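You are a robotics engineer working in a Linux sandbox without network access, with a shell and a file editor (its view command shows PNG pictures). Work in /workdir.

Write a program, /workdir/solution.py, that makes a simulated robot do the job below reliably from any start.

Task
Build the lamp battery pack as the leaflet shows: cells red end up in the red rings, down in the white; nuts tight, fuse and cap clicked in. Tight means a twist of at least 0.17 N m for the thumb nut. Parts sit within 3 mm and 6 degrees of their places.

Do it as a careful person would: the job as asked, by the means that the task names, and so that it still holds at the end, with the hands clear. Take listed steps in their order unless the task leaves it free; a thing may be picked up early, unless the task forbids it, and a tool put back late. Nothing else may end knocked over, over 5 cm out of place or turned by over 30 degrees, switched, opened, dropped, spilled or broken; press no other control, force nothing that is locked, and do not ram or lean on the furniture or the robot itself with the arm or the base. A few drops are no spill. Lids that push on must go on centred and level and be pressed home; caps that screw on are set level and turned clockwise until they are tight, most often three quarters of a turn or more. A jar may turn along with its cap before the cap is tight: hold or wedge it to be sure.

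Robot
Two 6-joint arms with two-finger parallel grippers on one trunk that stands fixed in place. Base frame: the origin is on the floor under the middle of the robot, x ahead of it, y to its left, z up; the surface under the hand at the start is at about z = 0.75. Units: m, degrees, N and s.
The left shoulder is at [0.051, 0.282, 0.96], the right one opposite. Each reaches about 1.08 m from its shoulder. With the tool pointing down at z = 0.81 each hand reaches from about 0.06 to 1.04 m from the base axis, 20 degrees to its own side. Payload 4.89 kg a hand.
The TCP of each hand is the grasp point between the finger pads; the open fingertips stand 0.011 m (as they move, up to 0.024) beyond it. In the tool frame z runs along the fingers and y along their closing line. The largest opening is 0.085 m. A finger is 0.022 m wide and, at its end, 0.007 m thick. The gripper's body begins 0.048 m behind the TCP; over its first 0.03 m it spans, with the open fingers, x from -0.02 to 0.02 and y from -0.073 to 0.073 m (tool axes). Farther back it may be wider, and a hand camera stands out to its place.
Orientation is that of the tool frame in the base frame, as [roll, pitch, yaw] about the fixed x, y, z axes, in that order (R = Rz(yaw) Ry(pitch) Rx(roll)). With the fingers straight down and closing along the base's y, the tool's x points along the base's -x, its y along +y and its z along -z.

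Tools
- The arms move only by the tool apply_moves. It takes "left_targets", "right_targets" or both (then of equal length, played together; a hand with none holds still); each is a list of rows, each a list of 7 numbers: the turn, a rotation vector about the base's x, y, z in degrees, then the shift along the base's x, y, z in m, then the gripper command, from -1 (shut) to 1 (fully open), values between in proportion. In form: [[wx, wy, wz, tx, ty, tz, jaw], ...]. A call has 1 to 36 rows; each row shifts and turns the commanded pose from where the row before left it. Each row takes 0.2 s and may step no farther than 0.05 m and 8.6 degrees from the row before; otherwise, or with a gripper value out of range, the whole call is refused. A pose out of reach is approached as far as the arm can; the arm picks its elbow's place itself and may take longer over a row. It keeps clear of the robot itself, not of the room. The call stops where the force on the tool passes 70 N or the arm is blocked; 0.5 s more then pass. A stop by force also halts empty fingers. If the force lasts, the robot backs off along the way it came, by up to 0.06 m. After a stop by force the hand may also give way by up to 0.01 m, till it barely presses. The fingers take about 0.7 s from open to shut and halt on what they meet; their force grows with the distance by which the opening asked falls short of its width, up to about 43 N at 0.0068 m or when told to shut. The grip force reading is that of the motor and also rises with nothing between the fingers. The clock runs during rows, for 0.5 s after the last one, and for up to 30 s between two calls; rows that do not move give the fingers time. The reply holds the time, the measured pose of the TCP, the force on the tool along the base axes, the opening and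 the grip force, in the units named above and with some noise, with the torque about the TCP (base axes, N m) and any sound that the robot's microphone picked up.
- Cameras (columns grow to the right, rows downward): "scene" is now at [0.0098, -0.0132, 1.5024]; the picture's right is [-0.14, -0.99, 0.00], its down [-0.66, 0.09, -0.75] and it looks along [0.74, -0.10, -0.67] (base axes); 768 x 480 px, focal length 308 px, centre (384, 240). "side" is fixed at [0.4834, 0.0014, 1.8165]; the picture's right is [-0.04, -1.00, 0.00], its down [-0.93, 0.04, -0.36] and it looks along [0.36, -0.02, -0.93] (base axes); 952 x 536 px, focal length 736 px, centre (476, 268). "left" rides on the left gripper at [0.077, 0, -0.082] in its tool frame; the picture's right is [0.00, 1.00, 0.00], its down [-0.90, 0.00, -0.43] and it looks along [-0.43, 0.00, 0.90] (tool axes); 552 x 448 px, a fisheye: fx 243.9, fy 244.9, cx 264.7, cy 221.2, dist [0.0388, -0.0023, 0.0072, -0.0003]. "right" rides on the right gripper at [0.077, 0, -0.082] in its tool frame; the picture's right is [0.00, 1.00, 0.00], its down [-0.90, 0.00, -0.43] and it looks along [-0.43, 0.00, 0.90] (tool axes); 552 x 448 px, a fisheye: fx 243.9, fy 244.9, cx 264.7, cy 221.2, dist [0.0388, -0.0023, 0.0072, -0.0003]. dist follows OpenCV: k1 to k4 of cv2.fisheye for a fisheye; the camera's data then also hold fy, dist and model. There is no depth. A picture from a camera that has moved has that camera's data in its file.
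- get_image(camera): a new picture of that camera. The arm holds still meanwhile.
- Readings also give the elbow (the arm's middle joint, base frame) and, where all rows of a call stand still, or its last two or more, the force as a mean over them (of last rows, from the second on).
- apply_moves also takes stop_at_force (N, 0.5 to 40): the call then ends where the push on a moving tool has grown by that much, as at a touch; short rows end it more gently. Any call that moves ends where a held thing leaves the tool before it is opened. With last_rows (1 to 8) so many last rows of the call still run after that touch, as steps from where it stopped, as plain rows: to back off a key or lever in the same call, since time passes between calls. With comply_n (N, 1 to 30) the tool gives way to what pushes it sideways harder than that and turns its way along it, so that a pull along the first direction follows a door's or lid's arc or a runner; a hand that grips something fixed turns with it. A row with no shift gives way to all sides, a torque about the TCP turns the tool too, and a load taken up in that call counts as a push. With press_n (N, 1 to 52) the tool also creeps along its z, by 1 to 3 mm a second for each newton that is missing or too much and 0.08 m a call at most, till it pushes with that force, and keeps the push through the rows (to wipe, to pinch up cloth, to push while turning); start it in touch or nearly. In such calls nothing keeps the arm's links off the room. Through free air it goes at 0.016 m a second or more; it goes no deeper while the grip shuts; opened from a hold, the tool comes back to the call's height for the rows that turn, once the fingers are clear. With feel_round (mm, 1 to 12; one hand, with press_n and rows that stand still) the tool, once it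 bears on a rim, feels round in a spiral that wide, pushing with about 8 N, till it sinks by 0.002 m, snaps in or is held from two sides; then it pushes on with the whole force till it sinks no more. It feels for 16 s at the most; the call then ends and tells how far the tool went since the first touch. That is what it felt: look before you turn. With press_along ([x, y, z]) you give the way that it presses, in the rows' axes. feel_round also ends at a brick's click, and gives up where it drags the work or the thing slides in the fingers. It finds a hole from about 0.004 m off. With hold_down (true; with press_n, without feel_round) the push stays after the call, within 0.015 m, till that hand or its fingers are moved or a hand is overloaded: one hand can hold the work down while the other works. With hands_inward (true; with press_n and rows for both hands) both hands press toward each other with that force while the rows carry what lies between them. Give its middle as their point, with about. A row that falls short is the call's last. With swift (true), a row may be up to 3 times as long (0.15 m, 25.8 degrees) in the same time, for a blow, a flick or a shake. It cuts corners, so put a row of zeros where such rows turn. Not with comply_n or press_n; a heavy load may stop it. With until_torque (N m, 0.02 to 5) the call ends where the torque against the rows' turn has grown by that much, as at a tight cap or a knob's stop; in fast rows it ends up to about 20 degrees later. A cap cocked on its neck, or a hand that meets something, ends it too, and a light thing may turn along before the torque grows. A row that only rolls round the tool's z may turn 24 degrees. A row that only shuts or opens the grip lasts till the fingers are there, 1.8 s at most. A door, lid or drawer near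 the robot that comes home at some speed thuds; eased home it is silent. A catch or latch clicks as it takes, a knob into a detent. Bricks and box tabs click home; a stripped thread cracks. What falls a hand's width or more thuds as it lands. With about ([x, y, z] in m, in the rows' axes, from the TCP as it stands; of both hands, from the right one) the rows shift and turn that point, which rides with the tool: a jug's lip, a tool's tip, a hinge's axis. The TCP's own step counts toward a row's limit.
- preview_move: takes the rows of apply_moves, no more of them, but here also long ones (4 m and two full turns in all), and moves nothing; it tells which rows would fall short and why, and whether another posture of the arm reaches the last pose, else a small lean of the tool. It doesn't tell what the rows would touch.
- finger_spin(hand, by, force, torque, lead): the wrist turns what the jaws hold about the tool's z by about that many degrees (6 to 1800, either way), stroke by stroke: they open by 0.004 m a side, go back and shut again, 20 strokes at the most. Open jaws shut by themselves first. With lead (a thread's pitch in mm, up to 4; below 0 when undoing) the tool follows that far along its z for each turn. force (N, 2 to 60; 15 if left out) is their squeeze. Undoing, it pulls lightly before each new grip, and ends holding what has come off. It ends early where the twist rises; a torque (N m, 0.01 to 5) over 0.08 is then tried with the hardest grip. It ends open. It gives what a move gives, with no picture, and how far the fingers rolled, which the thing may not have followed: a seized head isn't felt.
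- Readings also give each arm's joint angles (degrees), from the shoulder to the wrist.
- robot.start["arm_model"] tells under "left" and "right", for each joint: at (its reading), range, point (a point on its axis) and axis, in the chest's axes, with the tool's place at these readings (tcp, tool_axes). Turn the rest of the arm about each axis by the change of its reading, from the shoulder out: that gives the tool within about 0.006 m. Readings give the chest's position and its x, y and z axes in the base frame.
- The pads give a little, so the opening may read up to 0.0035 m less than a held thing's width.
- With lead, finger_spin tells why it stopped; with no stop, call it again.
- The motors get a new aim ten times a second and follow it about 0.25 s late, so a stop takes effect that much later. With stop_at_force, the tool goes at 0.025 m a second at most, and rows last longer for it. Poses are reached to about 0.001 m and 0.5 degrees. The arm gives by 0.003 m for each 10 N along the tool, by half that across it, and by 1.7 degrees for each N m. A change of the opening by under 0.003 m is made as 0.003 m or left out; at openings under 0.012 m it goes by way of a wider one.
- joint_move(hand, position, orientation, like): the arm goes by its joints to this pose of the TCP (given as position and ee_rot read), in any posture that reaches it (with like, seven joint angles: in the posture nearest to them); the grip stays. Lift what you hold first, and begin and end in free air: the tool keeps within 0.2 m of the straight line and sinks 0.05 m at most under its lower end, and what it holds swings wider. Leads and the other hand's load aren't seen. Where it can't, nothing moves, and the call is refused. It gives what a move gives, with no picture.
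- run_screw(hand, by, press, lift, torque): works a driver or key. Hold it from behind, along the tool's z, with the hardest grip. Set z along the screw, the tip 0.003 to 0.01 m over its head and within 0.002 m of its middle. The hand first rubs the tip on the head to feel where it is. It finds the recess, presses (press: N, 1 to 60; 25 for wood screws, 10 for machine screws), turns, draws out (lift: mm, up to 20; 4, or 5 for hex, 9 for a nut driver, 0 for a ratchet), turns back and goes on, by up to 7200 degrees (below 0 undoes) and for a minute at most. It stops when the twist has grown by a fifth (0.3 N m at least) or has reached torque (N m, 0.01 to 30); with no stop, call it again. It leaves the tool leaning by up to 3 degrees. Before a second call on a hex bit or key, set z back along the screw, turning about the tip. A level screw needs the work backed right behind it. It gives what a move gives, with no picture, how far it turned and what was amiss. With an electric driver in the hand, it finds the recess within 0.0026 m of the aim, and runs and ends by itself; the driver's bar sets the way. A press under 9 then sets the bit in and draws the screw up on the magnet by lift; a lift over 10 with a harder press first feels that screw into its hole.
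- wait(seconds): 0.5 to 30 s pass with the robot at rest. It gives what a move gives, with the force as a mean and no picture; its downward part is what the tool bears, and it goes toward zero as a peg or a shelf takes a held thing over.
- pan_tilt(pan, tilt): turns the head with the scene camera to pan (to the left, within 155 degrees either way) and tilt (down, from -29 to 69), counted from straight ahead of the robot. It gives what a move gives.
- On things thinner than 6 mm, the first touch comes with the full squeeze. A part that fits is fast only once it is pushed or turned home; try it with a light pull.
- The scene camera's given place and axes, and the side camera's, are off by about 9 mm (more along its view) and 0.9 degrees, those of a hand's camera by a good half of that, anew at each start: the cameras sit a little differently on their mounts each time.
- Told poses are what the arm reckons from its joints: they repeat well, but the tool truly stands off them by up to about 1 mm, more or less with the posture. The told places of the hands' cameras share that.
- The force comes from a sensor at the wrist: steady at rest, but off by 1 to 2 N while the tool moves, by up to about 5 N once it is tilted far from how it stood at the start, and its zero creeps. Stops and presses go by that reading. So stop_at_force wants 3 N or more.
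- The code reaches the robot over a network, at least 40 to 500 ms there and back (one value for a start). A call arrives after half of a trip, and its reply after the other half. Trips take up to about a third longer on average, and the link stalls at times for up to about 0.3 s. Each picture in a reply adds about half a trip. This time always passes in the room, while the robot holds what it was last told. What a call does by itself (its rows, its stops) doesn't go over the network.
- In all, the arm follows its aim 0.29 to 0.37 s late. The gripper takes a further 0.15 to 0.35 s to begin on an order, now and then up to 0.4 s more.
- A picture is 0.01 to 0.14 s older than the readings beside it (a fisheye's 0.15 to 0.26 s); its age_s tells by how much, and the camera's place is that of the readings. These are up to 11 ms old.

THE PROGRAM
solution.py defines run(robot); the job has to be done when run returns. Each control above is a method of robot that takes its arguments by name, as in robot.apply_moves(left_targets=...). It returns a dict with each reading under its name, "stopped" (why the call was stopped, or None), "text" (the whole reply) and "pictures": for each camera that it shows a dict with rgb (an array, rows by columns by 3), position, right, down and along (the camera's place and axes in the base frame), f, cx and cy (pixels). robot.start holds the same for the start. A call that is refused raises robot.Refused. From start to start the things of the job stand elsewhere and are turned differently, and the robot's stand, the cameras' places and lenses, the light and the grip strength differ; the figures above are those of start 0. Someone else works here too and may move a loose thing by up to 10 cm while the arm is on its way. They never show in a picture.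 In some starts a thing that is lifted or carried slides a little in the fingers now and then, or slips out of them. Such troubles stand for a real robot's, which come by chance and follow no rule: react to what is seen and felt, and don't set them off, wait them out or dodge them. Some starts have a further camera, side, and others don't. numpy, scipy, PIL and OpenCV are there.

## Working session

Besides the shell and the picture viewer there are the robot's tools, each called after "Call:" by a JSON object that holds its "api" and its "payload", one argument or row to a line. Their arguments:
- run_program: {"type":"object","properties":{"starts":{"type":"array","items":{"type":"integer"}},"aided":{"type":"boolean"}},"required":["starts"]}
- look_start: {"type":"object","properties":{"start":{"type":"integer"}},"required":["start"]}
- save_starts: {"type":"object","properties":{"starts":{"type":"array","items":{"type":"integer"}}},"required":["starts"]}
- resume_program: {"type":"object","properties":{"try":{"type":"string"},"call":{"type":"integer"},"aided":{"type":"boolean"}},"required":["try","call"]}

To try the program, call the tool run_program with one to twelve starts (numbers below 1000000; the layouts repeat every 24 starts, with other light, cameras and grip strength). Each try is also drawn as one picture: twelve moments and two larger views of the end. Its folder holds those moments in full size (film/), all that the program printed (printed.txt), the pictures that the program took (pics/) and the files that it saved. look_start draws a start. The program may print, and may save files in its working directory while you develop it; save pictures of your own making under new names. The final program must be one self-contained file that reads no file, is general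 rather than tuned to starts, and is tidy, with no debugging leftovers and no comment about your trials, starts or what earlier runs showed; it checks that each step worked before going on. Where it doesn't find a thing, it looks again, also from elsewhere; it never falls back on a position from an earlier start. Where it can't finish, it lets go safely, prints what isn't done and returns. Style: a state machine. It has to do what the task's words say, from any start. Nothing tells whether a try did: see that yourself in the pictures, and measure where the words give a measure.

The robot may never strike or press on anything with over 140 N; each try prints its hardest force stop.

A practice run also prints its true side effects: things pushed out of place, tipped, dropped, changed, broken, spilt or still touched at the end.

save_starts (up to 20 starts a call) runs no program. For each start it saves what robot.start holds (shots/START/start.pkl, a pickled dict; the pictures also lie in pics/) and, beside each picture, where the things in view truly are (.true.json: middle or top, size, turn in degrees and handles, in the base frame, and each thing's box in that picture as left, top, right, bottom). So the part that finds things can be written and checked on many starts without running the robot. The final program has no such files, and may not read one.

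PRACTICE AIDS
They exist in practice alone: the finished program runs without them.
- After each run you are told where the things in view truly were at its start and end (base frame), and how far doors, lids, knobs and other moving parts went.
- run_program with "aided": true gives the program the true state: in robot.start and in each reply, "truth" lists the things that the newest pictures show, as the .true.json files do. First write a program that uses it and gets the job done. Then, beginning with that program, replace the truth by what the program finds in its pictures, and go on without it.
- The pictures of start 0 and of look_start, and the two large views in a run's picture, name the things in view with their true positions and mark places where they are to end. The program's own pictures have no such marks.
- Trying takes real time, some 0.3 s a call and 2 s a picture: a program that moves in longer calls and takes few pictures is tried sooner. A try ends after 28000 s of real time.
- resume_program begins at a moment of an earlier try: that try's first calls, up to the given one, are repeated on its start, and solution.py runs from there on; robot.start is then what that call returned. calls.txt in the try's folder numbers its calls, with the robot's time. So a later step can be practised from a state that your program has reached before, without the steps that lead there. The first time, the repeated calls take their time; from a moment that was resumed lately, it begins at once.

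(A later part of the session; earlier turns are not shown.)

View /tmp/leaf.png

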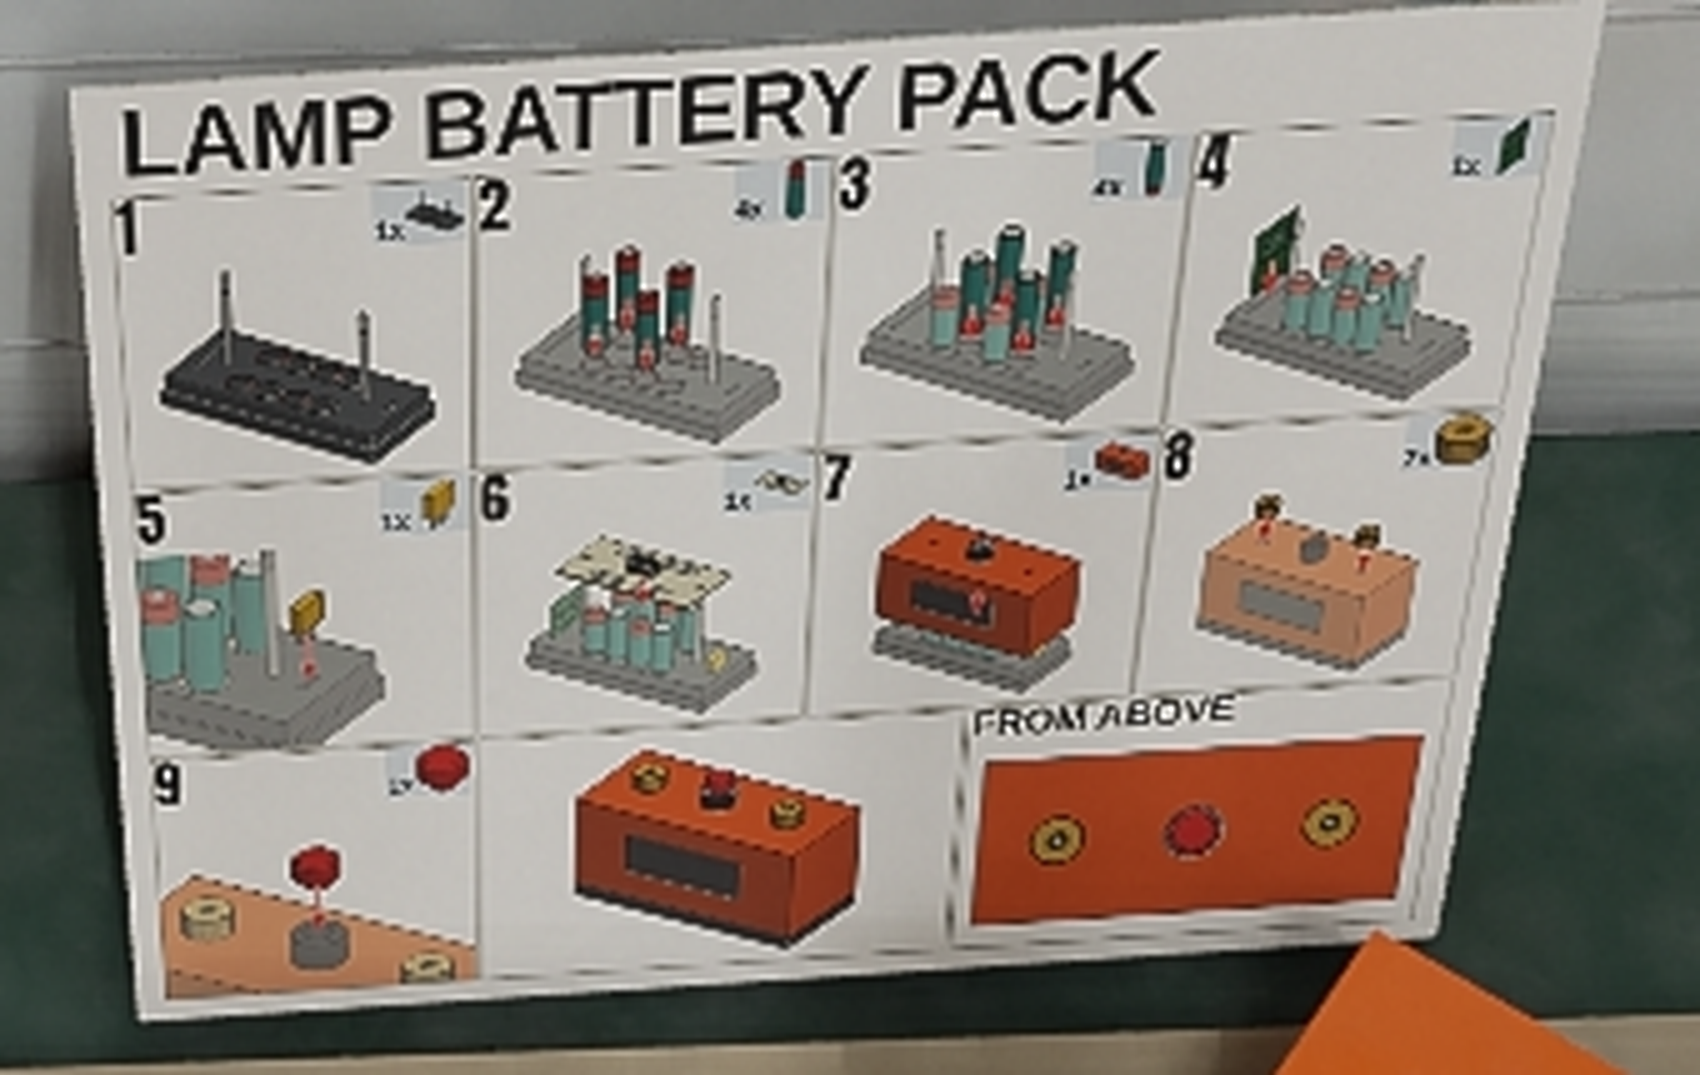

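View /tmp/board.png

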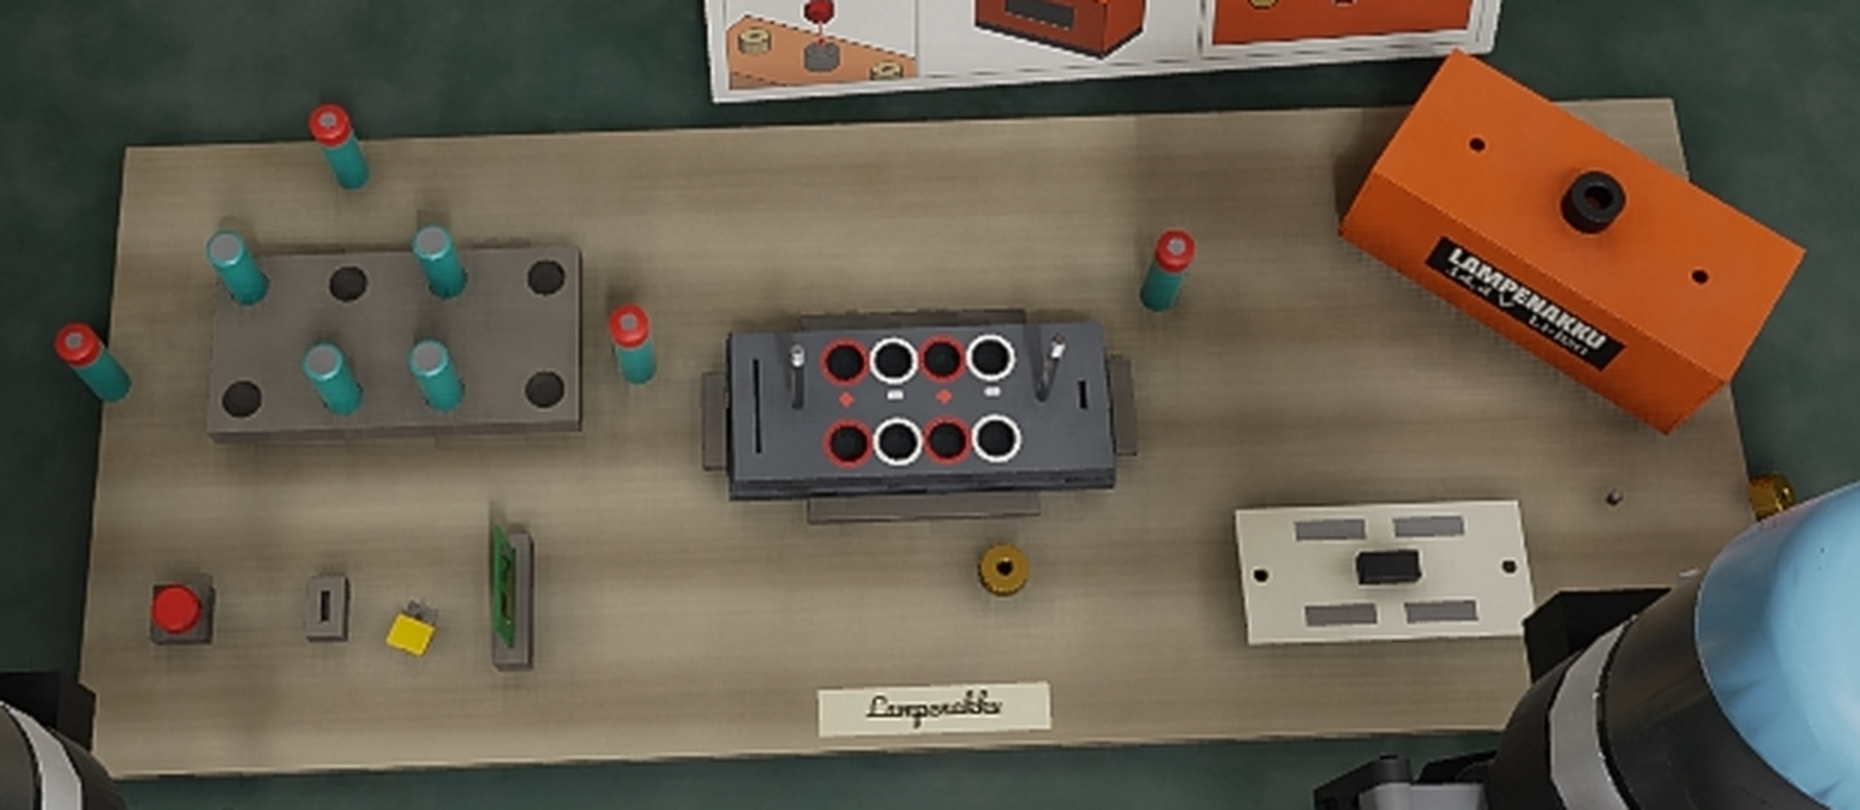

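```bash
cd /workdir; cat > truth.py <<'E'
import json,glob,pickle,sys
def truth(s):
    out=[]
    for f in sorted(glob.glob(f'/workdir/shots/{s}/pics/*.true.json')):
        for t in json.load(open(f))['things']:
            if not any(o['name']==t['name'] and o['centre']==t['centre'] for o in out): out.append(t)
    return sorted(out,key=lambda t:(t['name'],t['tilt']))
if __name__=='__main__':
  for s in range(int(sys.argv[1]),int(sys.argv[2])):
    d=pickle.load(open(f'shots/{s}/start.pkl','rb'))
    print('---',s,list(d['pictures']),d['left_position'],d['right_position'],d['chest position'],d['head pan, tilt'])
    for t in truth(s): print('  ',t['name'][:13].ljust(13),t['centre'],t['yaw'],t['tilt'],t['foot_top_z'], t['size'] if s<1 else '')
E
python3 truth.py 0 12
```

```text
--- 0 ['scene', 'right', 'left', 'side'] [0.5884, 0.2496, 1.0154] [0.5825, -0.2271, 1.0802] [0.0001, 0.0001, 0.9599] [-7.8, 41.7]
   battery cell  [0.901, -0.186, 0.794] 45.0 0 [0.762, 0.827] [0.018, 0.018, 0.065]
   battery cell  [0.984, 0.229, 0.794] 121.0 0 [0.762, 0.827] [0.018, 0.018, 0.065]
   battery cell  [0.871, 0.08, 0.794] -113.0 0 [0.762, 0.827] [0.018, 0.018, 0.065]
   battery cell  [0.871, 0.345, 0.794] 72.0 0 [0.762, 0.827] [0.018, 0.018, 0.065]
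   battery cell  [0.915, 0.175, 0.798] -90.0 180 [0.766, 0.831] [0.018, 0.018, 0.065]
   battery cell  [0.915, 0.275, 0.798] -90.0 180 [0.766, 0.831] [0.018, 0.018, 0.065]
   battery cell  [0.855, 0.175, 0.798] -90.0 180 [0.766, 0.831] [0.018, 0.018, 0.065]
   battery cell  [0.855, 0.225, 0.798] -90.0 180 [0.766, 0.831] [0.018, 0.018, 0.065]
   cell holder   [0.84, -0.06, 0.814] -90.0 0 [0.762, 0.867] [0.19, 0.082, 0.105]
   circuit board [0.75, 0.141, 0.794] -90.0 2 [0.766, 0.822] [0.002, 0.048, 0.056]
   contact plate [0.75, -0.28, 0.779] -90.0 0 [0.772, 0.787] [0.138, 0.066, 0.015]
   pack cover    [0.907, -0.382, 0.81] -127.0 0 [0.762, 0.858] [0.19, 0.082, 0.096]
   plug fuse     [0.741, 0.189, 0.765] -23.0 90 [0.762, 0.768] [0.006, 0.019, 0.023]
   socket cap    [0.75, 0.3, 0.777] -90.0 0 [0.768, 0.786] [0.022, 0.022, 0.018]
   thumb nut     [0.758, -0.097, 0.768] 17.0 0 [0.762, 0.775] [0.024, 0.024, 0.013]
   thumb nut     [0.783, -0.479, 0.763] 180.0 41 [0.75, 0.776] [0.024, 0.024, 0.013]
--- 1 ['scene', 'right', 'left', 'side'] [0.634, 0.2727, 1.093] [0.5972, -0.2028, 1.0362] [0.0, -0.0001, 0.96] [-1.1, 42.3]
   battery cell  [0.965, -0.128, 0.794] -31.0 0 [0.762, 0.827] 
   battery cell  [0.971, 0.272, 0.794] -53.0 0 [0.762, 0.827] 
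   battery cell  [0.855, 0.175, 0.798] -90.0 0 [0.766, 0.831] 
   battery cell  [0.811, 0.383, 0.794] -48.0 0 [0.762, 0.827] 
   battery cell  [0.915, 0.225, 0.798] -90.0 180 [0.766, 0.831] 
   battery cell  [0.915, 0.325, 0.798] -90.0 180 [0.766, 0.831] 
   battery cell  [0.855, 0.225, 0.798] -90.0 180 [0.766, 0.831] 
   battery cell  [0.855, 0.275, 0.798] -90.0 180 [0.766, 0.831] 
   cell holder   [0.84, -0.01, 0.814] -90.0 0 [0.762, 0.867] 
   circuit board [0.75, 0.191, 0.794] -90.0 2 [0.766, 0.822] 
   contact plate [0.75, -0.23, 0.779] -90.0 0 [0.772, 0.787] 
   pack cover    [0.937, -0.262, 0.81] 74.0 0 [0.762, 0.858] 
   plug fuse     [0.723, 0.015, 0.765] 27.0 90 [0.762, 0.768] 
   socket cap    [0.75, 0.35, 0.777] -90.0 0 [0.768, 0.786] 
   thumb nut     [0.607, -0.306, 0.756] 14.0 0 [0.75, 0.763] 
   thumb nut     [0.835, -0.41, 0.768] 157.0 0 [0.762, 0.775] 
--- 2 ['scene', 'right', 'left', 'side'] [0.5071, 0.3201, 1.0918] [0.59, -0.2286, 1.0516] [-0.0001, 0.0001, 0.96] [6.8, 42.4]
   battery cell  [0.955, 0.063, 0.794] 77.0 0 [0.762, 0.827] 
   battery cell  [1.002, 0.303, 0.794] -126.0 0 [0.762, 0.827] 
   battery cell  [0.892, 0.199, 0.794] -114.0 0 [0.762, 0.827] 
   battery cell  [0.806, 0.446, 0.794] 90.0 0 [0.762, 0.827] 
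   battery cell  [0.915, 0.275, 0.798] -90.0 180 [0.766, 0.831] 
   battery cell  [0.915, 0.375, 0.798] -90.0 180 [0.766, 0.831] 
   battery cell  [0.855, 0.275, 0.798] -90.0 180 [0.766, 0.831] 
   battery cell  [0.855, 0.325, 0.798] -90.0 180 [0.766, 0.831] 
   circuit board [0.75, 0.241, 0.794] -90.0 2 [0.766, 0.822] 
   contact plate [0.75, -0.18, 0.779] -90.0 0 [0.772, 0.787] 
   pack cover    [0.971, -0.273, 0.81] 163.0 0 [0.762, 0.858] 
   plug fuse     [0.697, 0.045, 0.765] -23.0 90 [0.762, 0.768] 
   socket cap    [0.75, 0.4, 0.777] -90.0 0 [0.768, 0.786] 
   thumb nut     [0.752, -0.347, 0.768] 94.0 0 [0.762, 0.775] 
   thumb nut     [0.825, -0.211, 0.768] -24.0 0 [0.762, 0.775] 
--- 3 ['scene', 'right', 'left', 'side'] [0.532, 0.1764, 1.0681] [0.6625, -0.26, 1.0531] [-0.0002, 0.0, 0.96] [3.3, 35.5]
   battery cell  [0.935, 0.005, 0.794] -125.0 0 [0.762, 0.827] 
   battery cell  [0.915, 0.175, 0.798] -90.0 0 [0.766, 0.831] 
   battery cell  [0.792, 0.034, 0.794] 140.0 0 [0.762, 0.827] 
   battery cell  [0.857, 0.277, 0.794] -96.0 0 [0.762, 0.827] 
   battery cell  [0.915, 0.125, 0.798] -90.0 180 [0.766, 0.831] 
   battery cell  [0.915, 0.225, 0.798] -90.0 180 [0.766, 0.831] 
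   battery cell  [0.855, 0.125, 0.798] -90.0 180 [0.766, 0.831] 
   battery cell  [0.855, 0.175, 0.798] -90.0 180 [0.766, 0.831] 
   cell holder   [0.84, -0.11, 0.814] -90.0 0 [0.762, 0.867] 
   circuit board [0.75, 0.091, 0.794] -90.0 2 [0.766, 0.822] 
   contact plate [0.75, -0.33, 0.779] -90.0 0 [0.772, 0.787] 
   pack cover    [0.946, -0.369, 0.81] -117.0 0 [0.762, 0.858] 
   plug fuse     [0.677, -0.009, 0.765] 53.0 90 [0.762, 0.768] 
   socket cap    [0.75, 0.25, 0.777] -90.0 0 [0.768, 0.786] 
   thumb nut     [0.577, -0.378, 0.756] -27.0 0 [0.75, 0.763] 
   thumb nut     [0.821, -0.334, 0.768] 164.0 0 [0.762, 0.775] 
--- 4 ['scene', 'right', 'left', 'side'] [0.6333, 0.3038, 1.0189] [0.5735, -0.2703, 1.043] [0.0, 0.0001, 0.96] [-3.3, 44.0]
   battery cell  [0.925, 0.023, 0.794] 39.0 0 [0.762, 0.827] 
   battery cell  [0.992, 0.17, 0.794] -146.0 0 [0.762, 0.827] 
   battery cell  [0.862, 0.043, 0.794] 101.0 0 [0.762, 0.827] 
   battery cell  [0.808, 0.239, 0.794] 35.0 0 [0.762, 0.827] 
   battery cell  [0.915, 0.125, 0.798] -90.0 180 [0.766, 0.831] 
   battery cell  [0.915, 0.225, 0.798] -90.0 180 [0.766, 0.831] 
   battery cell  [0.855, 0.125, 0.798] -90.0 180 [0.766, 0.831] 
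   battery cell  [0.855, 0.175, 0.798] -90.0 180 [0.766, 0.831] 
   cell holder   [0.84, -0.11, 0.814] -90.0 0 [0.762, 0.867] 
   circuit board [0.75, 0.091, 0.794] -90.0 2 [0.766, 0.822] 
   contact plate [0.75, -0.33, 0.779] -90.0 0 [0.772, 0.787] 
   pack cover    [0.977, -0.406, 0.81] -176.0 0 [0.762, 0.858] 
   plug fuse     [0.63, 0.141, 0.753] 154.0 90 [0.75, 0.756] 
   socket cap    [0.75, 0.25, 0.777] -90.0 0 [0.768, 0.786] 
   thumb nut     [0.626, -0.232, 0.756] -111.0 0 [0.75, 0.763] 
   thumb nut     [0.836, -0.402, 0.768] 171.0 0 [0.762, 0.775] 
--- 5 ['scene', 'right', 'left', 'side'] [0.6155, 0.2339, 1.0796] [0.6232, -0.3406, 1.0871] [0.0, -0.0, 0.96] [-7.8, 44.5]
   battery cell  [0.999, 0.091, 0.794] -10.0 0 [0.762, 0.827] 
   battery cell  [0.915, 0.175, 0.798] -90.0 0 [0.766, 0.831] 
   battery cell  [0.892, -0.237, 0.794] -130.0 0 [0.762, 0.827] 
   battery cell  [0.85, 0.257, 0.794] 84.0 0 [0.762, 0.827] 
   battery cell  [0.915, 0.125, 0.798] -90.0 180 [0.766, 0.831] 
   battery cell  [0.915, 0.225, 0.798] -90.0 180 [0.766, 0.831] 
   battery cell  [0.855, 0.125, 0.798] -90.0 180 [0.766, 0.831] 
   battery cell  [0.855, 0.175, 0.798] -90.0 180 [0.766, 0.831] 
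   cell holder   [0.84, -0.11, 0.814] -90.0 0 [0.762, 0.867] 
   circuit board [0.75, 0.091, 0.794] -90.0 2 [0.766, 0.822] 
   contact plate [0.75, -0.33, 0.779] -90.0 0 [0.772, 0.787] 
   pack cover    [0.937, -0.414, 0.81] -26.0 0 [0.762, 0.858] 
   plug fuse     [0.693, 0.327, 0.753] -90.0 90 [0.75, 0.756] 
   socket cap    [0.75, 0.25, 0.777] -90.0 0 [0.768, 0.786] 
   thumb nut     [0.728, -0.207, 0.768] -179.0 0 [0.762, 0.775] 
   thumb nut     [0.803, -0.45, 0.768] -94.0 0 [0.762, 0.775] 
--- 6 ['scene', 'right', 'left', 'side'] [0.6163, 0.2468, 1.1152] [0.64, -0.2578, 1.072] [0.0, 0.0, 0.9599] [-4.5, 44.2]
   battery cell  [0.879, -0.207, 0.794] 108.0 0 [0.762, 0.827] 
   battery cell  [0.958, 0.194, 0.794] -17.0 0 [0.762, 0.827] 
   battery cell  [0.81, 0.102, 0.794] 84.0 0 [0.762, 0.827] 
   battery cell  [0.819, 0.284, 0.794] -33.0 0 [0.762, 0.827] 
   battery cell  [0.915, 0.175, 0.798] -90.0 180 [0.766, 0.831] 
   battery cell  [0.915, 0.275, 0.798] -90.0 180 [0.766, 0.831] 
   battery cell  [0.855, 0.175, 0.798] -90.0 180 [0.766, 0.831] 
   battery cell  [0.855, 0.225, 0.798] -90.0 180 [0.766, 0.831] 
   cell holder   [0.84, -0.06, 0.814] -90.0 0 [0.762, 0.867] 
   circuit board [0.75, 0.141, 0.794] -90.0 2 [0.766, 0.822] 
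   contact plate [0.75, -0.28, 0.779] -90.0 0 [0.772, 0.787] 
   pack cover    [0.91, -0.33, 0.81] -90.0 0 [0.762, 0.858] 
   plug fuse     [0.679, 0.046, 0.765] 172.0 90 [0.762, 0.768] 
   socket cap    [0.75, 0.3, 0.777] -90.0 0 [0.768, 0.786] 
   thumb nut     [0.546, -0.137, 0.756] 127.0 0 [0.75, 0.763] 
   thumb nut     [0.827, -0.386, 0.768] 29.0 0 [0.762, 0.775] 
--- 7 ['scene', 'right', 'left', 'side'] [0.6079, 0.3722, 1.1027] [0.5335, -0.1717, 1.07] [0.0001, -0.0001, 0.96] [-1.1, 43.3]
   battery cell  [0.953, 0.118, 0.794] -79.0 0 [0.762, 0.827] 
   battery cell  [0.972, 0.304, 0.794] 129.0 0 [0.762, 0.827] 
   battery cell  [0.81, 0.164, 0.794] 167.0 0 [0.762, 0.827] 
   battery cell  [0.895, 0.365, 0.794] -128.0 0 [0.762, 0.827] 
   battery cell  [0.915, 0.225, 0.798] -90.0 180 [0.766, 0.831] 
   battery cell  [0.915, 0.325, 0.798] -90.0 180 [0.766, 0.831] 
   battery cell  [0.855, 0.225, 0.798] -90.0 180 [0.766, 0.831] 
   battery cell  [0.855, 0.275, 0.798] -90.0 180 [0.766, 0.831] 
   circuit board [0.75, 0.191, 0.794] -90.0 2 [0.766, 0.822] 
   contact plate [0.75, -0.23, 0.779] -90.0 0 [0.772, 0.787] 
   pack cover    [0.972, -0.333, 0.81] -140.0 0 [0.762, 0.858] 
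   plug fuse     [0.773, 0.263, 0.765] 16.0 90 [0.762, 0.768] 
   socket cap    [0.75, 0.35, 0.777] -90.0 0 [0.768, 0.786] 
   thumb nut     [0.614, -0.261, 0.756] -37.0 0 [0.75, 0.763] 
   thumb nut     [0.785, -0.389, 0.768] 119.0 0 [0.762, 0.775] 
--- 8 ['scene', 'right', 'left', 'side'] [0.6203, 0.2882, 1.02] [0.6311, -0.2422, 1.0275] [-0.0002, -0.0001, 0.9602] [-0.4, 43.1]
   battery cell  [0.939, 0.146, 0.794] 88.0 0 [0.762, 0.827] 
   battery cell  [0.979, 0.254, 0.794] 66.0 0 [0.762, 0.827] 
   battery cell  [0.825, 0.176, 0.794] -164.0 0 [0.762, 0.827] 
   battery cell  [0.827, 0.312, 0.794] -47.0 0 [0.762, 0.827] 
   battery cell  [0.915, 0.225, 0.798] -90.0 180 [0.766, 0.831] 
   battery cell  [0.915, 0.325, 0.798] -90.0 180 [0.766, 0.831] 
   battery cell  [0.855, 0.225, 0.798] -90.0 180 [0.766, 0.831] 
   battery cell  [0.855, 0.275, 0.798] -90.0 180 [0.766, 0.831] 
   cell holder   [0.84, -0.01, 0.814] -90.0 0 [0.762, 0.867] 
   circuit board [0.75, 0.191, 0.794] -90.0 2 [0.766, 0.822] 
   contact plate [0.75, -0.23, 0.779] -90.0 0 [0.772, 0.787] 
   pack cover    [1.004, -0.304, 0.81] -178.0 0 [0.762, 0.858] 
   plug fuse     [0.655, 0.394, 0.753] 158.0 90 [0.75, 0.756] 
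   socket cap    [0.75, 0.35, 0.777] -90.0 0 [0.768, 0.786] 
   thumb nut     [0.72, -0.08, 0.768] -20.0 0 [0.762, 0.775] 
   thumb nut     [0.837, -0.262, 0.768] 33.0 0 [0.762, 0.775] 
--- 9 ['scene', 'right', 'left', 'side'] [0.6842, 0.3011, 1.0662] [0.5762, -0.2573, 1.0838] [-0.0001, -0.0001, 0.9601] [-10.4, 43.5]
   battery cell  [0.983, -0.094, 0.794] 53.0 0 [0.762, 0.827] 
   battery cell  [0.863, 0.021, 0.794] 47.0 0 [0.762, 0.827] 
   battery cell  [0.79, 0.259, 0.794] -54.0 0 [0.762, 0.827] 
   battery cell  [1.057, 0.142, 0.759] 64.0 90 [0.746, 0.772] 
   battery cell  [0.915, 0.125, 0.798] -90.0 180 [0.766, 0.831] 
   battery cell  [0.915, 0.225, 0.798] -90.0 180 [0.766, 0.831] 
   battery cell  [0.855, 0.125, 0.798] -90.0 180 [0.766, 0.831] 
   battery cell  [0.855, 0.175, 0.798] -90.0 180 [0.766, 0.831] 
   cell holder   [0.84, -0.11, 0.814] -90.0 0 [0.762, 0.867] 
   circuit board [0.75, 0.091, 0.794] -90.0 2 [0.766, 0.822] 
   contact plate [0.75, -0.33, 0.779] -90.0 0 [0.772, 0.787] 
   pack cover    [0.936, -0.405, 0.81] 89.0 0 [0.762, 0.858] 
   plug fuse     [0.685, 0.181, 0.765] 134.0 90 [0.762, 0.768] 
   socket cap    [0.75, 0.25, 0.777] -90.0 0 [0.768, 0.786] 
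   thumb nut     [0.707, -0.17, 0.768] -40.0 0 [0.762, 0.775] 
   thumb nut     [0.78, -0.537, 0.762] 179.0 90 [0.745, 0.779] 
--- 10 ['scene', 'right', 'left', 'side'] [0.608, 0.3088, 1.0343] [0.5695, -0.1849, 1.0825] [0.0, -0.0, 0.96] [-1.8, 43.8]
   battery cell  [0.945, 0.102, 0.794] -13.0 0 [0.762, 0.827] 
   battery cell  [0.959, 0.246, 0.794] -101.0 0 [0.762, 0.827] 
   battery cell  [0.855, 0.125, 0.798] -90.0 0 [0.766, 0.831] 
   battery cell  [0.883, 0.327, 0.794] 35.0 0 [0.762, 0.827] 
   battery cell  [0.915, 0.175, 0.798] -90.0 180 [0.766, 0.831] 
   battery cell  [0.915, 0.275, 0.798] -90.0 180 [0.766, 0.831] 
   battery cell  [0.855, 0.175, 0.798] -90.0 180 [0.766, 0.831] 
   battery cell  [0.855, 0.225, 0.798] -90.0 180 [0.766, 0.831] 
   cell holder   [0.84, -0.06, 0.814] -90.0 0 [0.762, 0.867] 
   circuit board [0.75, 0.141, 0.794] -90.0 2 [0.766, 0.822] 
   contact plate [0.75, -0.28, 0.779] -90.0 0 [0.772, 0.787] 
   pack cover    [0.864, -0.435, 0.81] 93.0 0 [0.762, 0.858] 
   plug fuse     [0.637, 0.16, 0.753] 58.0 90 [0.75, 0.756] 
   socket cap    [0.75, 0.3, 0.777] -90.0 0 [0.768, 0.786] 
   thumb nut     [0.691, -0.113, 0.768] 178.0 0 [0.762, 0.775] 
   thumb nut     [1.016, -0.307, 0.762] 169.0 38 [0.748, 0.776] 
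--- 11 ['scene', 'right', 'left', 'side'] [0.6119, 0.1183, 1.0754] [0.6763, -0.4037, 1.0679] [-0.0, 0.0001, 0.9599] [-9.8, 42.4]
   battery cell  [0.976, -0.02, 0.794] -39.0 0 [0.762, 0.827] 
   battery cell  [0.962, 0.125, 0.794] -103.0 0 [0.762, 0.827] 
   battery cell  [0.844, -0.041, 0.794] 81.0 0 [0.762, 0.827] 
   battery cell  [0.802, 0.193, 0.794] 4.0 0 [0.762, 0.827] 
   battery cell  [0.915, 0.075, 0.798] -90.0 180 [0.766, 0.831] 
   battery cell  [0.915, 0.175, 0.798] -90.0 180 [0.766, 0.831] 
   battery cell  [0.855, 0.075, 0.798] -90.0 180 [0.766, 0.831] 
   battery cell  [0.855, 0.125, 0.798] -90.0 180 [0.766, 0.831] 
   cell holder   [0.84, -0.16, 0.814] -90.0 0 [0.762, 0.867] 
   circuit board [0.75, 0.041, 0.794] -90.0 2 [0.766, 0.822] 
   contact plate [0.75, -0.38, 0.779] -90.0 0 [0.772, 0.787] 
   pack cover    [0.91, -0.43, 0.81] -90.0 0 [0.762, 0.858] 
   plug fuse     [0.65, -0.126, 0.753] 59.0 90 [0.75, 0.756] 
   socket cap    [0.75, 0.2, 0.777] -90.0 0 [0.768, 0.786] 
   thumb nut     [0.81, -0.483, 0.768] -114.0 0 [0.762, 0.775] 
   thumb nut     [0.726, -0.584, 0.762] 0.0 90 [0.747, 0.776] 
```

```bash
cd /workdir; python3 truth.py 12 26
```

```text
--- 12 ['scene', 'right', 'left', 'side'] [0.548, 0.1193, 1.0835] [0.6101, -0.3201, 1.0442] [-0.0, 0.0, 0.9599] [-4.2, 42.2]
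   battery cell  [0.874, 0.02, 0.794] -144.0 0 [0.762, 0.827] 
   battery cell  [0.819, 0.227, 0.794] -168.0 0 [0.762, 0.827] 
   battery cell  [1.034, -0.192, 0.778] -91.0 50 [0.75, 0.806] 
   battery cell  [1.051, 0.174, 0.759] -89.0 90 [0.748, 0.77] 
   battery cell  [0.915, 0.125, 0.798] -90.0 180 [0.766, 0.831] 
   battery cell  [0.915, 0.225, 0.798] -90.0 180 [0.766, 0.831] 
   battery cell  [0.855, 0.125, 0.798] -90.0 180 [0.766, 0.831] 
   battery cell  [0.855, 0.175, 0.798] -90.0 180 [0.766, 0.831] 
   cell holder   [0.84, -0.11, 0.814] -90.0 0 [0.762, 0.867] 
   circuit board [0.75, 0.091, 0.794] -90.0 2 [0.766, 0.822] 
   contact plate [0.75, -0.33, 0.779] -90.0 0 [0.772, 0.787] 
   pack cover    [0.926, -0.365, 0.81] -40.0 0 [0.762, 0.858] 
   plug fuse     [0.661, 0.245, 0.753] 3.0 90 [0.75, 0.756] 
   socket cap    [0.75, 0.25, 0.777] -90.0 0 [0.768, 0.786] 
   thumb nut     [0.685, -0.3, 0.768] -16.0 0 [0.762, 0.775] 
   thumb nut     [0.857, -0.496, 0.768] -101.0 0 [0.762, 0.775] 
--- 13 ['scene', 'right', 'left', 'side'] [0.6049, 0.2346, 1.0585] [0.5123, -0.2272, 1.0347] [0.0, -0.0, 0.9602] [-4.2, 37.6]
   battery cell  [0.915, -0.055, 0.794] -112.0 0 [0.762, 0.827] 
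   battery cell  [0.96, 0.252, 0.794] -81.0 0 [0.762, 0.827] 
   battery cell  [0.86, 0.076, 0.794] -179.0 0 [0.762, 0.827] 
   battery cell  [0.804, 0.28, 0.794] 175.0 0 [0.762, 0.827] 
   battery cell  [0.915, 0.175, 0.798] -90.0 180 [0.766, 0.831] 
   battery cell  [0.915, 0.275, 0.798] -90.0 180 [0.766, 0.831] 
   battery cell  [0.855, 0.175, 0.798] -90.0 180 [0.766, 0.831] 
   battery cell  [0.855, 0.225, 0.798] -90.0 180 [0.766, 0.831] 
   circuit board [0.75, 0.141, 0.794] -90.0 2 [0.766, 0.822] 
   contact plate [0.75, -0.28, 0.779] -90.0 0 [0.772, 0.787] 
   pack cover    [0.867, -0.349, 0.81] 95.0 0 [0.762, 0.858] 
   plug fuse     [0.682, 0.346, 0.765] 67.0 90 [0.762, 0.768] 
   socket cap    [0.75, 0.3, 0.777] -90.0 0 [0.768, 0.786] 
   thumb nut     [0.751, -0.096, 0.768] 66.0 0 [0.762, 0.775] 
   thumb nut     [1.004, -0.347, 0.768] -134.0 0 [0.762, 0.775] 
--- 14 ['scene', 'right', 'left', 'side'] [0.5066, 0.3107, 1.0856] [0.6061, -0.235, 1.0647] [0.0001, -0.0001, 0.9601] [-5.9, 41.9]
   battery cell  [1.003, 0.002, 0.794] 176.0 0 [0.762, 0.827] 
   battery cell  [0.915, 0.275, 0.798] -90.0 0 [0.766, 0.831] 
   battery cell  [0.868, 0.149, 0.794] 18.0 0 [0.762, 0.827] 
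   battery cell  [0.785, 0.308, 0.794] -42.0 0 [0.762, 0.827] 
   battery cell  [0.915, 0.225, 0.798] -90.0 180 [0.766, 0.831] 
   battery cell  [0.915, 0.325, 0.798] -90.0 180 [0.766, 0.831] 
   battery cell  [0.855, 0.225, 0.798] -90.0 180 [0.766, 0.831] 
   battery cell  [0.855, 0.275, 0.798] -90.0 180 [0.766, 0.831] 
   cell holder   [0.84, -0.01, 0.814] -90.0 0 [0.762, 0.867] 
   circuit board [0.75, 0.191, 0.794] -90.0 2 [0.766, 0.822] 
   contact plate [0.75, -0.23, 0.779] -90.0 0 [0.772, 0.787] 
   pack cover    [0.873, -0.417, 0.81] 152.0 0 [0.762, 0.858] 
   plug fuse     [0.688, 0.123, 0.765] 177.0 90 [0.762, 0.768] 
   socket cap    [0.75, 0.35, 0.777] -90.0 0 [0.768, 0.786] 
   thumb nut     [0.703, -0.092, 0.768] -102.0 0 [0.762, 0.775] 
   thumb nut     [0.831, -0.297, 0.768] -13.0 0 [0.762, 0.775] 
--- 15 ['scene', 'right', 'left', 'side'] [0.5315, 0.1798, 1.107] [0.5304, -0.1812, 1.0351] [0.0001, -0.0001, 0.96] [-1.4, 41.7]
   battery cell  [0.951, 0.087, 0.794] -118.0 0 [0.762, 0.827] 
   battery cell  [0.981, 0.231, 0.794] -34.0 0 [0.762, 0.827] 
   battery cell  [0.817, 0.102, 0.794] -43.0 0 [0.762, 0.827] 
   battery cell  [0.869, 0.393, 0.759] -173.0 90 [0.748, 0.77] 
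   battery cell  [0.915, 0.175, 0.798] -90.0 180 [0.766, 0.831] 
   battery cell  [0.915, 0.275, 0.798] -90.0 180 [0.766, 0.831] 
   battery cell  [0.855, 0.175, 0.798] -90.0 180 [0.766, 0.831] 
   battery cell  [0.855, 0.225, 0.798] -90.0 180 [0.766, 0.831] 
   cell holder   [0.84, -0.06, 0.814] -90.0 0 [0.762, 0.867] 
   circuit board [0.75, 0.141, 0.794] -90.0 2 [0.766, 0.822] 
   contact plate [0.75, -0.28, 0.779] -90.0 0 [0.772, 0.787] 
   pack cover    [0.967, -0.334, 0.81] 78.0 0 [0.762, 0.858] 
   plug fuse     [0.697, 0.223, 0.765] -66.0 90 [0.762, 0.768] 
   socket cap    [0.75, 0.3, 0.777] -90.0 0 [0.768, 0.786] 
   thumb nut     [0.8, -0.461, 0.768] 19.0 0 [0.762, 0.775] 
   thumb nut     [0.716, -0.481, 0.762] 178.0 90 [0.747, 0.776] 
--- 16 ['scene', 'right', 'left', 'side'] [0.5455, 0.1295, 1.0559] [0.5634, -0.2602, 1.064] [-0.0, 0.0002, 0.9599] [-5.2, 44.7]
   battery cell  [0.948, -0.163, 0.794] -158.0 0 [0.762, 0.827] 
   battery cell  [0.944, 0.111, 0.794] 141.0 0 [0.762, 0.827] 
   battery cell  [0.859, -0.034, 0.794] -143.0 0 [0.762, 0.827] 
   battery cell  [0.798, 0.218, 0.794] -85.0 0 [0.762, 0.827] 
   battery cell  [0.915, 0.075, 0.798] -90.0 180 [0.766, 0.831] 
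   battery cell  [0.915, 0.175, 0.798] -90.0 180 [0.766, 0.831] 
   battery cell  [0.855, 0.075, 0.798] -90.0 180 [0.766, 0.831] 
   battery cell  [0.855, 0.125, 0.798] -90.0 180 [0.766, 0.831] 
   cell holder   [0.84, -0.16, 0.814] -90.0 0 [0.762, 0.867] 
   circuit board [0.75, 0.041, 0.794] -90.0 2 [0.766, 0.822] 
   contact plate [0.75, -0.38, 0.779] -90.0 0 [0.772, 0.787] 
   pack cover    [0.901, -0.384, 0.81] 6.0 0 [0.762, 0.858] 
   plug fuse     [0.705, 0.231, 0.765] 86.0 90 [0.762, 0.768] 
   socket cap    [0.75, 0.2, 0.777] -90.0 0 [0.768, 0.786] 
   thumb nut     [0.553, -0.272, 0.756] 159.0 0 [0.75, 0.763] 
   thumb nut     [0.81, -0.476, 0.768] 16.0 0 [0.762, 0.775] 
--- 17 ['scene', 'right', 'left', 'side'] [0.5476, 0.1199, 1.0503] [0.5325, -0.3299, 1.0435] [0.0001, -0.0001, 0.9601] [3.6, 41.7]
   battery cell  [0.995, -0.253, 0.794] 102.0 0 [0.762, 0.827] 
   battery cell  [0.996, 0.141, 0.794] 65.0 0 [0.762, 0.827] 
   battery cell  [0.805, -0.017, 0.794] 19.0 0 [0.762, 0.827] 
   battery cell  [0.879, 0.304, 0.759] 155.0 90 [0.748, 0.77] 
   battery cell  [0.915, 0.075, 0.798] -90.0 180 [0.766, 0.831] 
   battery cell  [0.915, 0.175, 0.798] -90.0 180 [0.766, 0.831] 
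   battery cell  [0.855, 0.075, 0.798] -90.0 180 [0.766, 0.831] 
   battery cell  [0.855, 0.125, 0.798] -90.0 180 [0.766, 0.831] 
   cell holder   [0.84, -0.16, 0.814] -90.0 0 [0.762, 0.867] 
   circuit board [0.75, 0.041, 0.794] -90.0 2 [0.766, 0.822] 
   contact plate [0.75, -0.38, 0.779] -90.0 0 [0.772, 0.787] 
   pack cover    [0.921, -0.539, 0.81] -163.0 0 [0.762, 0.858] 
   plug fuse     [0.653, -0.079, 0.753] -176.0 90 [0.75, 0.756] 
   socket cap    [0.75, 0.2, 0.777] -90.0 0 [0.768, 0.786] 
   thumb nut     [0.677, -0.245, 0.768] 146.0 0 [0.762, 0.775] 
   thumb nut     [0.965, -0.418, 0.768] -98.0 0 [0.762, 0.775] 
--- 18 ['scene', 'right', 'left', 'side'] [0.6513, 0.2715, 1.0298] [0.5752, -0.2046, 1.0489] [0.0, 0.0001, 0.96] [0.6, 42.0]
   battery cell  [0.923, 0.089, 0.794] -106.0 0 [0.762, 0.827] 
   battery cell  [1.014, 0.351, 0.782] -58.0 0 [0.75, 0.815] 
   battery cell  [0.832, 0.189, 0.794] 162.0 0 [0.762, 0.827] 
   battery cell  [0.861, 0.433, 0.794] 135.0 0 [0.762, 0.827] 
   battery cell  [0.915, 0.275, 0.798] -90.0 180 [0.766, 0.831] 
   battery cell  [0.915, 0.375, 0.798] -90.0 180 [0.766, 0.831] 
   battery cell  [0.855, 0.275, 0.798] -90.0 180 [0.766, 0.831] 
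   battery cell  [0.855, 0.325, 0.798] -90.0 180 [0.766, 0.831] 
   cell holder   [0.84, 0.04, 0.814] -90.0 0 [0.762, 0.867] 
   circuit board [0.75, 0.241, 0.794] -90.0 2 [0.766, 0.822] 
   contact plate [0.75, -0.18, 0.779] -90.0 0 [0.772, 0.787] 
   pack cover    [0.945, -0.304, 0.81] 174.0 0 [0.762, 0.858] 
   plug fuse     [0.698, 0.032, 0.765] -124.0 90 [0.762, 0.768] 
   socket cap    [0.75, 0.4, 0.777] -90.0 0 [0.768, 0.786] 
   thumb nut     [0.657, -0.348, 0.756] -110.0 0 [0.75, 0.763] 
   thumb nut     [0.814, -0.248, 0.768] -85.0 0 [0.762, 0.775] 
--- 19 ['scene', 'right', 'left', 'side'] [0.5972, 0.3156, 1.0396] [0.6419, -0.253, 1.072] [-0.0001, 0.0001, 0.96] [4.9, 43.6]
   battery cell  [0.945, 0.065, 0.794] -177.0 0 [0.762, 0.827] 
   battery cell  [0.962, 0.271, 0.794] 166.0 0 [0.762, 0.827] 
   battery cell  [0.881, 0.118, 0.794] 90.0 0 [0.762, 0.827] 
   battery cell  [0.895, 0.445, 0.759] 175.0 90 [0.746, 0.772] 
   battery cell  [0.915, 0.225, 0.798] -90.0 180 [0.766, 0.831] 
   battery cell  [0.915, 0.325, 0.798] -90.0 180 [0.766, 0.831] 
   battery cell  [0.855, 0.225, 0.798] -90.0 180 [0.766, 0.831] 
   battery cell  [0.855, 0.275, 0.798] -90.0 180 [0.766, 0.831] 
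   cell holder   [0.84, -0.01, 0.814] -90.0 0 [0.762, 0.867] 
   circuit board [0.75, 0.191, 0.794] -90.0 2 [0.766, 0.822] 
   contact plate [0.75, -0.23, 0.779] -90.0 0 [0.772, 0.787] 
   pack cover    [0.916, -0.365, 0.81] -91.0 0 [0.762, 0.858] 
   plug fuse     [0.77, 0.115, 0.765] -126.0 90 [0.762, 0.768] 
   socket cap    [0.75, 0.35, 0.777] -90.0 0 [0.768, 0.786] 
   thumb nut     [0.68, -0.202, 0.768] 106.0 0 [0.762, 0.775] 
   thumb nut     [0.835, -0.265, 0.768] 56.0 0 [0.762, 0.775] 
--- 20 ['scene', 'right', 'left', 'side'] [0.5005, 0.2519, 1.1067] [0.5739, -0.2179, 1.0946] [-0.0001, 0.0002, 0.9599] [-2.2, 43.4]
   battery cell  [0.929, -0.061, 0.794] 44.0 0 [0.762, 0.827] 
   battery cell  [0.915, 0.225, 0.798] -90.0 0 [0.766, 0.831] 
   battery cell  [0.802, 0.129, 0.794] 128.0 0 [0.762, 0.827] 
   battery cell  [0.81, 0.321, 0.794] -167.0 0 [0.762, 0.827] 
   battery cell  [0.915, 0.175, 0.798] -90.0 180 [0.766, 0.831] 
   battery cell  [0.915, 0.275, 0.798] -90.0 180 [0.766, 0.831] 
   battery cell  [0.855, 0.175, 0.798] -90.0 180 [0.766, 0.831] 
   battery cell  [0.855, 0.225, 0.798] -90.0 180 [0.766, 0.831] 
   cell holder   [0.84, -0.06, 0.814] -90.0 0 [0.762, 0.867] 
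   circuit board [0.75, 0.141, 0.794] -90.0 2 [0.766, 0.822] 
   contact plate [0.75, -0.28, 0.779] -90.0 0 [0.772, 0.787] 
   pack cover    [0.902, -0.4, 0.81] -108.0 0 [0.762, 0.858] 
   plug fuse     [0.708, 0.275, 0.765] -49.0 90 [0.762, 0.768] 
   socket cap    [0.75, 0.3, 0.777] -90.0 0 [0.768, 0.786] 
   thumb nut     [0.615, -0.207, 0.756] -104.0 0 [0.75, 0.763] 
   thumb nut     [0.785, -0.4, 0.768] -90.0 0 [0.762, 0.775] 
--- 21 ['scene', 'right', 'left', 'side'] [0.5554, 0.2616, 1.0783] [0.6474, -0.2951, 1.0807] [0.0001, -0.0, 0.9599] [-5.9, 41.5]
   battery cell  [0.961, -0.006, 0.794] -86.0 0 [0.762, 0.827] 
   battery cell  [0.992, 0.159, 0.794] 143.0 0 [0.762, 0.827] 
   battery cell  [0.8, 0.076, 0.794] -31.0 0 [0.762, 0.827] 
   battery cell  [0.856, 0.27, 0.794] 0.0 0 [0.762, 0.827] 
   battery cell  [0.915, 0.125, 0.798] -90.0 180 [0.766, 0.831] 
   battery cell  [0.915, 0.225, 0.798] -90.0 180 [0.766, 0.831] 
   battery cell  [0.855, 0.125, 0.798] -90.0 180 [0.766, 0.831] 
   battery cell  [0.855, 0.175, 0.798] -90.0 180 [0.766, 0.831] 
   cell holder   [0.84, -0.11, 0.814] -90.0 0 [0.762, 0.867] 
   circuit board [0.75, 0.091, 0.794] -90.0 2 [0.766, 0.822] 
   contact plate [0.75, -0.33, 0.779] -90.0 0 [0.772, 0.787] 
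   pack cover    [0.91, -0.38, 0.81] -90.0 0 [0.762, 0.858] 
   plug fuse     [0.779, -0.106, 0.77] -156.0 98 [0.762, 0.778] 
   socket cap    [0.75, 0.25, 0.777] -90.0 0 [0.768, 0.786] 
   thumb nut     [0.76, -0.168, 0.768] 114.0 0 [0.762, 0.775] 
   thumb nut     [0.894, -0.505, 0.768] 58.0 0 [0.762, 0.775] 
--- 22 ['scene', 'right', 'left', 'side'] [0.5035, 0.2467, 1.0951] [0.562, -0.2626, 1.1157] [0.0, -0.0001, 0.9601] [-2.7, 43.5]
   battery cell  [0.95, 0.05, 0.794] -24.0 0 [0.762, 0.827] 
   battery cell  [0.965, 0.219, 0.794] -2.0 0 [0.762, 0.827] 
   battery cell  [0.87, 0.097, 0.794] 104.0 0 [0.762, 0.827] 
   battery cell  [0.893, 0.312, 0.794] 105.0 0 [0.762, 0.827] 
   battery cell  [0.915, 0.175, 0.798] -90.0 180 [0.766, 0.831] 
   battery cell  [0.915, 0.275, 0.798] -90.0 180 [0.766, 0.831] 
   battery cell  [0.855, 0.175, 0.798] -90.0 180 [0.766, 0.831] 
   battery cell  [0.855, 0.225, 0.798] -90.0 180 [0.766, 0.831] 
   circuit board [0.75, 0.141, 0.794] -90.0 2 [0.766, 0.822] 
   contact plate [0.75, -0.28, 0.779] -90.0 0 [0.772, 0.787] 
   pack cover    [0.894, -0.429, 0.81] 78.0 0 [0.762, 0.858] 
   plug fuse     [0.662, 0.333, 0.753] 47.0 90 [0.75, 0.756] 
   socket cap    [0.75, 0.3, 0.777] -90.0 0 [0.768, 0.786] 
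   thumb nut     [0.757, -0.183, 0.768] 77.0 0 [0.762, 0.775] 
   thumb nut     [0.931, -0.286, 0.768] 43.0 0 [0.762, 0.775] 
--- 23 ['scene', 'right', 'left', 'side'] [0.5925, 0.2456, 1.0666] [0.6533, -0.2952, 1.0883] [0.0002, 0.0, 0.9599] [-4.9, 42.8]
   battery cell  [0.994, -0.006, 0.794] 59.0 0 [0.762, 0.827] 
   battery cell  [0.986, 0.115, 0.794] 61.0 0 [0.762, 0.827] 
   battery cell  [0.849, -0.019, 0.794] -29.0 0 [0.762, 0.827] 
   battery cell  [0.874, 0.299, 0.759] -178.0 90 [0.746, 0.772] 
   battery cell  [0.915, 0.075, 0.798] -90.0 180 [0.766, 0.831] 
   battery cell  [0.915, 0.175, 0.798] -90.0 180 [0.766, 0.831] 
   battery cell  [0.855, 0.075, 0.798] -90.0 180 [0.766, 0.831] 
   battery cell  [0.855, 0.125, 0.798] -90.0 180 [0.766, 0.831] 
   cell holder   [0.84, -0.16, 0.814] -90.0 0 [0.762, 0.867] 
   circuit board [0.75, 0.041, 0.794] -90.0 2 [0.766, 0.822] 
   contact plate [0.75, -0.38, 0.779] -90.0 0 [0.772, 0.787] 
   pack cover    [0.938, -0.527, 0.81] 27.0 0 [0.762, 0.858] 
   plug fuse     [0.656, 0.228, 0.753] 114.0 90 [0.75, 0.756] 
   socket cap    [0.75, 0.2, 0.777] -90.0 0 [0.768, 0.786] 
   thumb nut     [0.607, -0.265, 0.756] -174.0 0 [0.75, 0.763] 
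   thumb nut     [0.794, -0.56, 0.768] 60.0 0 [0.762, 0.775] 
--- 24 ['scene', 'right', 'left', 'side'] [0.6226, 0.2277, 1.0091] [0.5071, -0.2394, 1.0523] [0.0001, -0.0, 0.9602] [-2.1, 41.9]
   battery cell  [0.901, -0.186, 0.794] 45.0 0 [0.762, 0.827] 
   battery cell  [0.984, 0.229, 0.794] 121.0 0 [0.762, 0.827] 
   battery cell  [0.871, 0.08, 0.794] -113.0 0 [0.762, 0.827] 
   battery cell  [0.871, 0.345, 0.794] 72.0 0 [0.762, 0.827] 
   battery cell  [0.915, 0.175, 0.798] -90.0 180 [0.766, 0.831] 
   battery cell  [0.915, 0.275, 0.798] -90.0 180 [0.766, 0.831] 
   battery cell  [0.855, 0.175, 0.798] -90.0 180 [0.766, 0.831] 
   battery cell  [0.855, 0.225, 0.798] -90.0 180 [0.766, 0.831] 
   battery proje [0.84, -0.06, 0.765] -90.0 0 [0.75, 0.78] 
   circuit board [0.75, 0.141, 0.794] -90.0 2 [0.766, 0.822] 
   contact plate [0.75, -0.28, 0.779] -90.0 0 [0.772, 0.787] 
   pack cover    [0.907, -0.382, 0.81] -127.0 0 [0.762, 0.858] 
   plug fuse     [0.741, 0.189, 0.765] -23.0 90 [0.762, 0.768] 
   socket cap    [0.75, 0.3, 0.777] -90.0 0 [0.768, 0.786] 
   thumb nut     [0.758, -0.097, 0.768] 17.0 0 [0.762, 0.775] 
   thumb nut     [0.783, -0.479, 0.763] 180.0 41 [0.75, 0.776] 
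--- 25 ['scene', 'right', 'left', 'side'] [0.514, 0.224, 1.0723] [0.5936, -0.2213, 1.0234] [0.0001, -0.0, 0.96] [-0.5, 43.7]
   battery cell  [0.965, -0.128, 0.794] -31.0 0 [0.762, 0.827] 
   battery cell  [0.971, 0.272, 0.794] -53.0 0 [0.762, 0.827] 
   battery cell  [0.855, 0.175, 0.798] -90.0 0 [0.766, 0.831] 
   battery cell  [0.811, 0.383, 0.794] -48.0 0 [0.762, 0.827] 
   battery cell  [0.915, 0.225, 0.798] -90.0 180 [0.766, 0.831] 
   battery cell  [0.915, 0.325, 0.798] -90.0 180 [0.766, 0.831] 
   battery cell  [0.855, 0.225, 0.798] -90.0 180 [0.766, 0.831] 
   battery cell  [0.855, 0.275, 0.798] -90.0 180 [0.766, 0.831] 
   cell holder   [0.84, -0.01, 0.814] -90.0 0 [0.762, 0.867] 
   circuit board [0.75, 0.191, 0.794] -90.0 2 [0.766, 0.822] 
   contact plate [0.75, -0.23, 0.779] -90.0 0 [0.772, 0.787] 
   pack cover    [0.937, -0.262, 0.81] 74.0 0 [0.762, 0.858] 
   plug fuse     [0.723, 0.015, 0.765] 27.0 90 [0.762, 0.768] 
   socket cap    [0.75, 0.35, 0.777] -90.0 0 [0.768, 0.786] 
   thumb nut     [0.607, -0.306, 0.756] 14.0 0 [0.75, 0.763] 
   thumb nut     [0.835, -0.41, 0.768] 157.0 0 [0.762, 0.775] 
```

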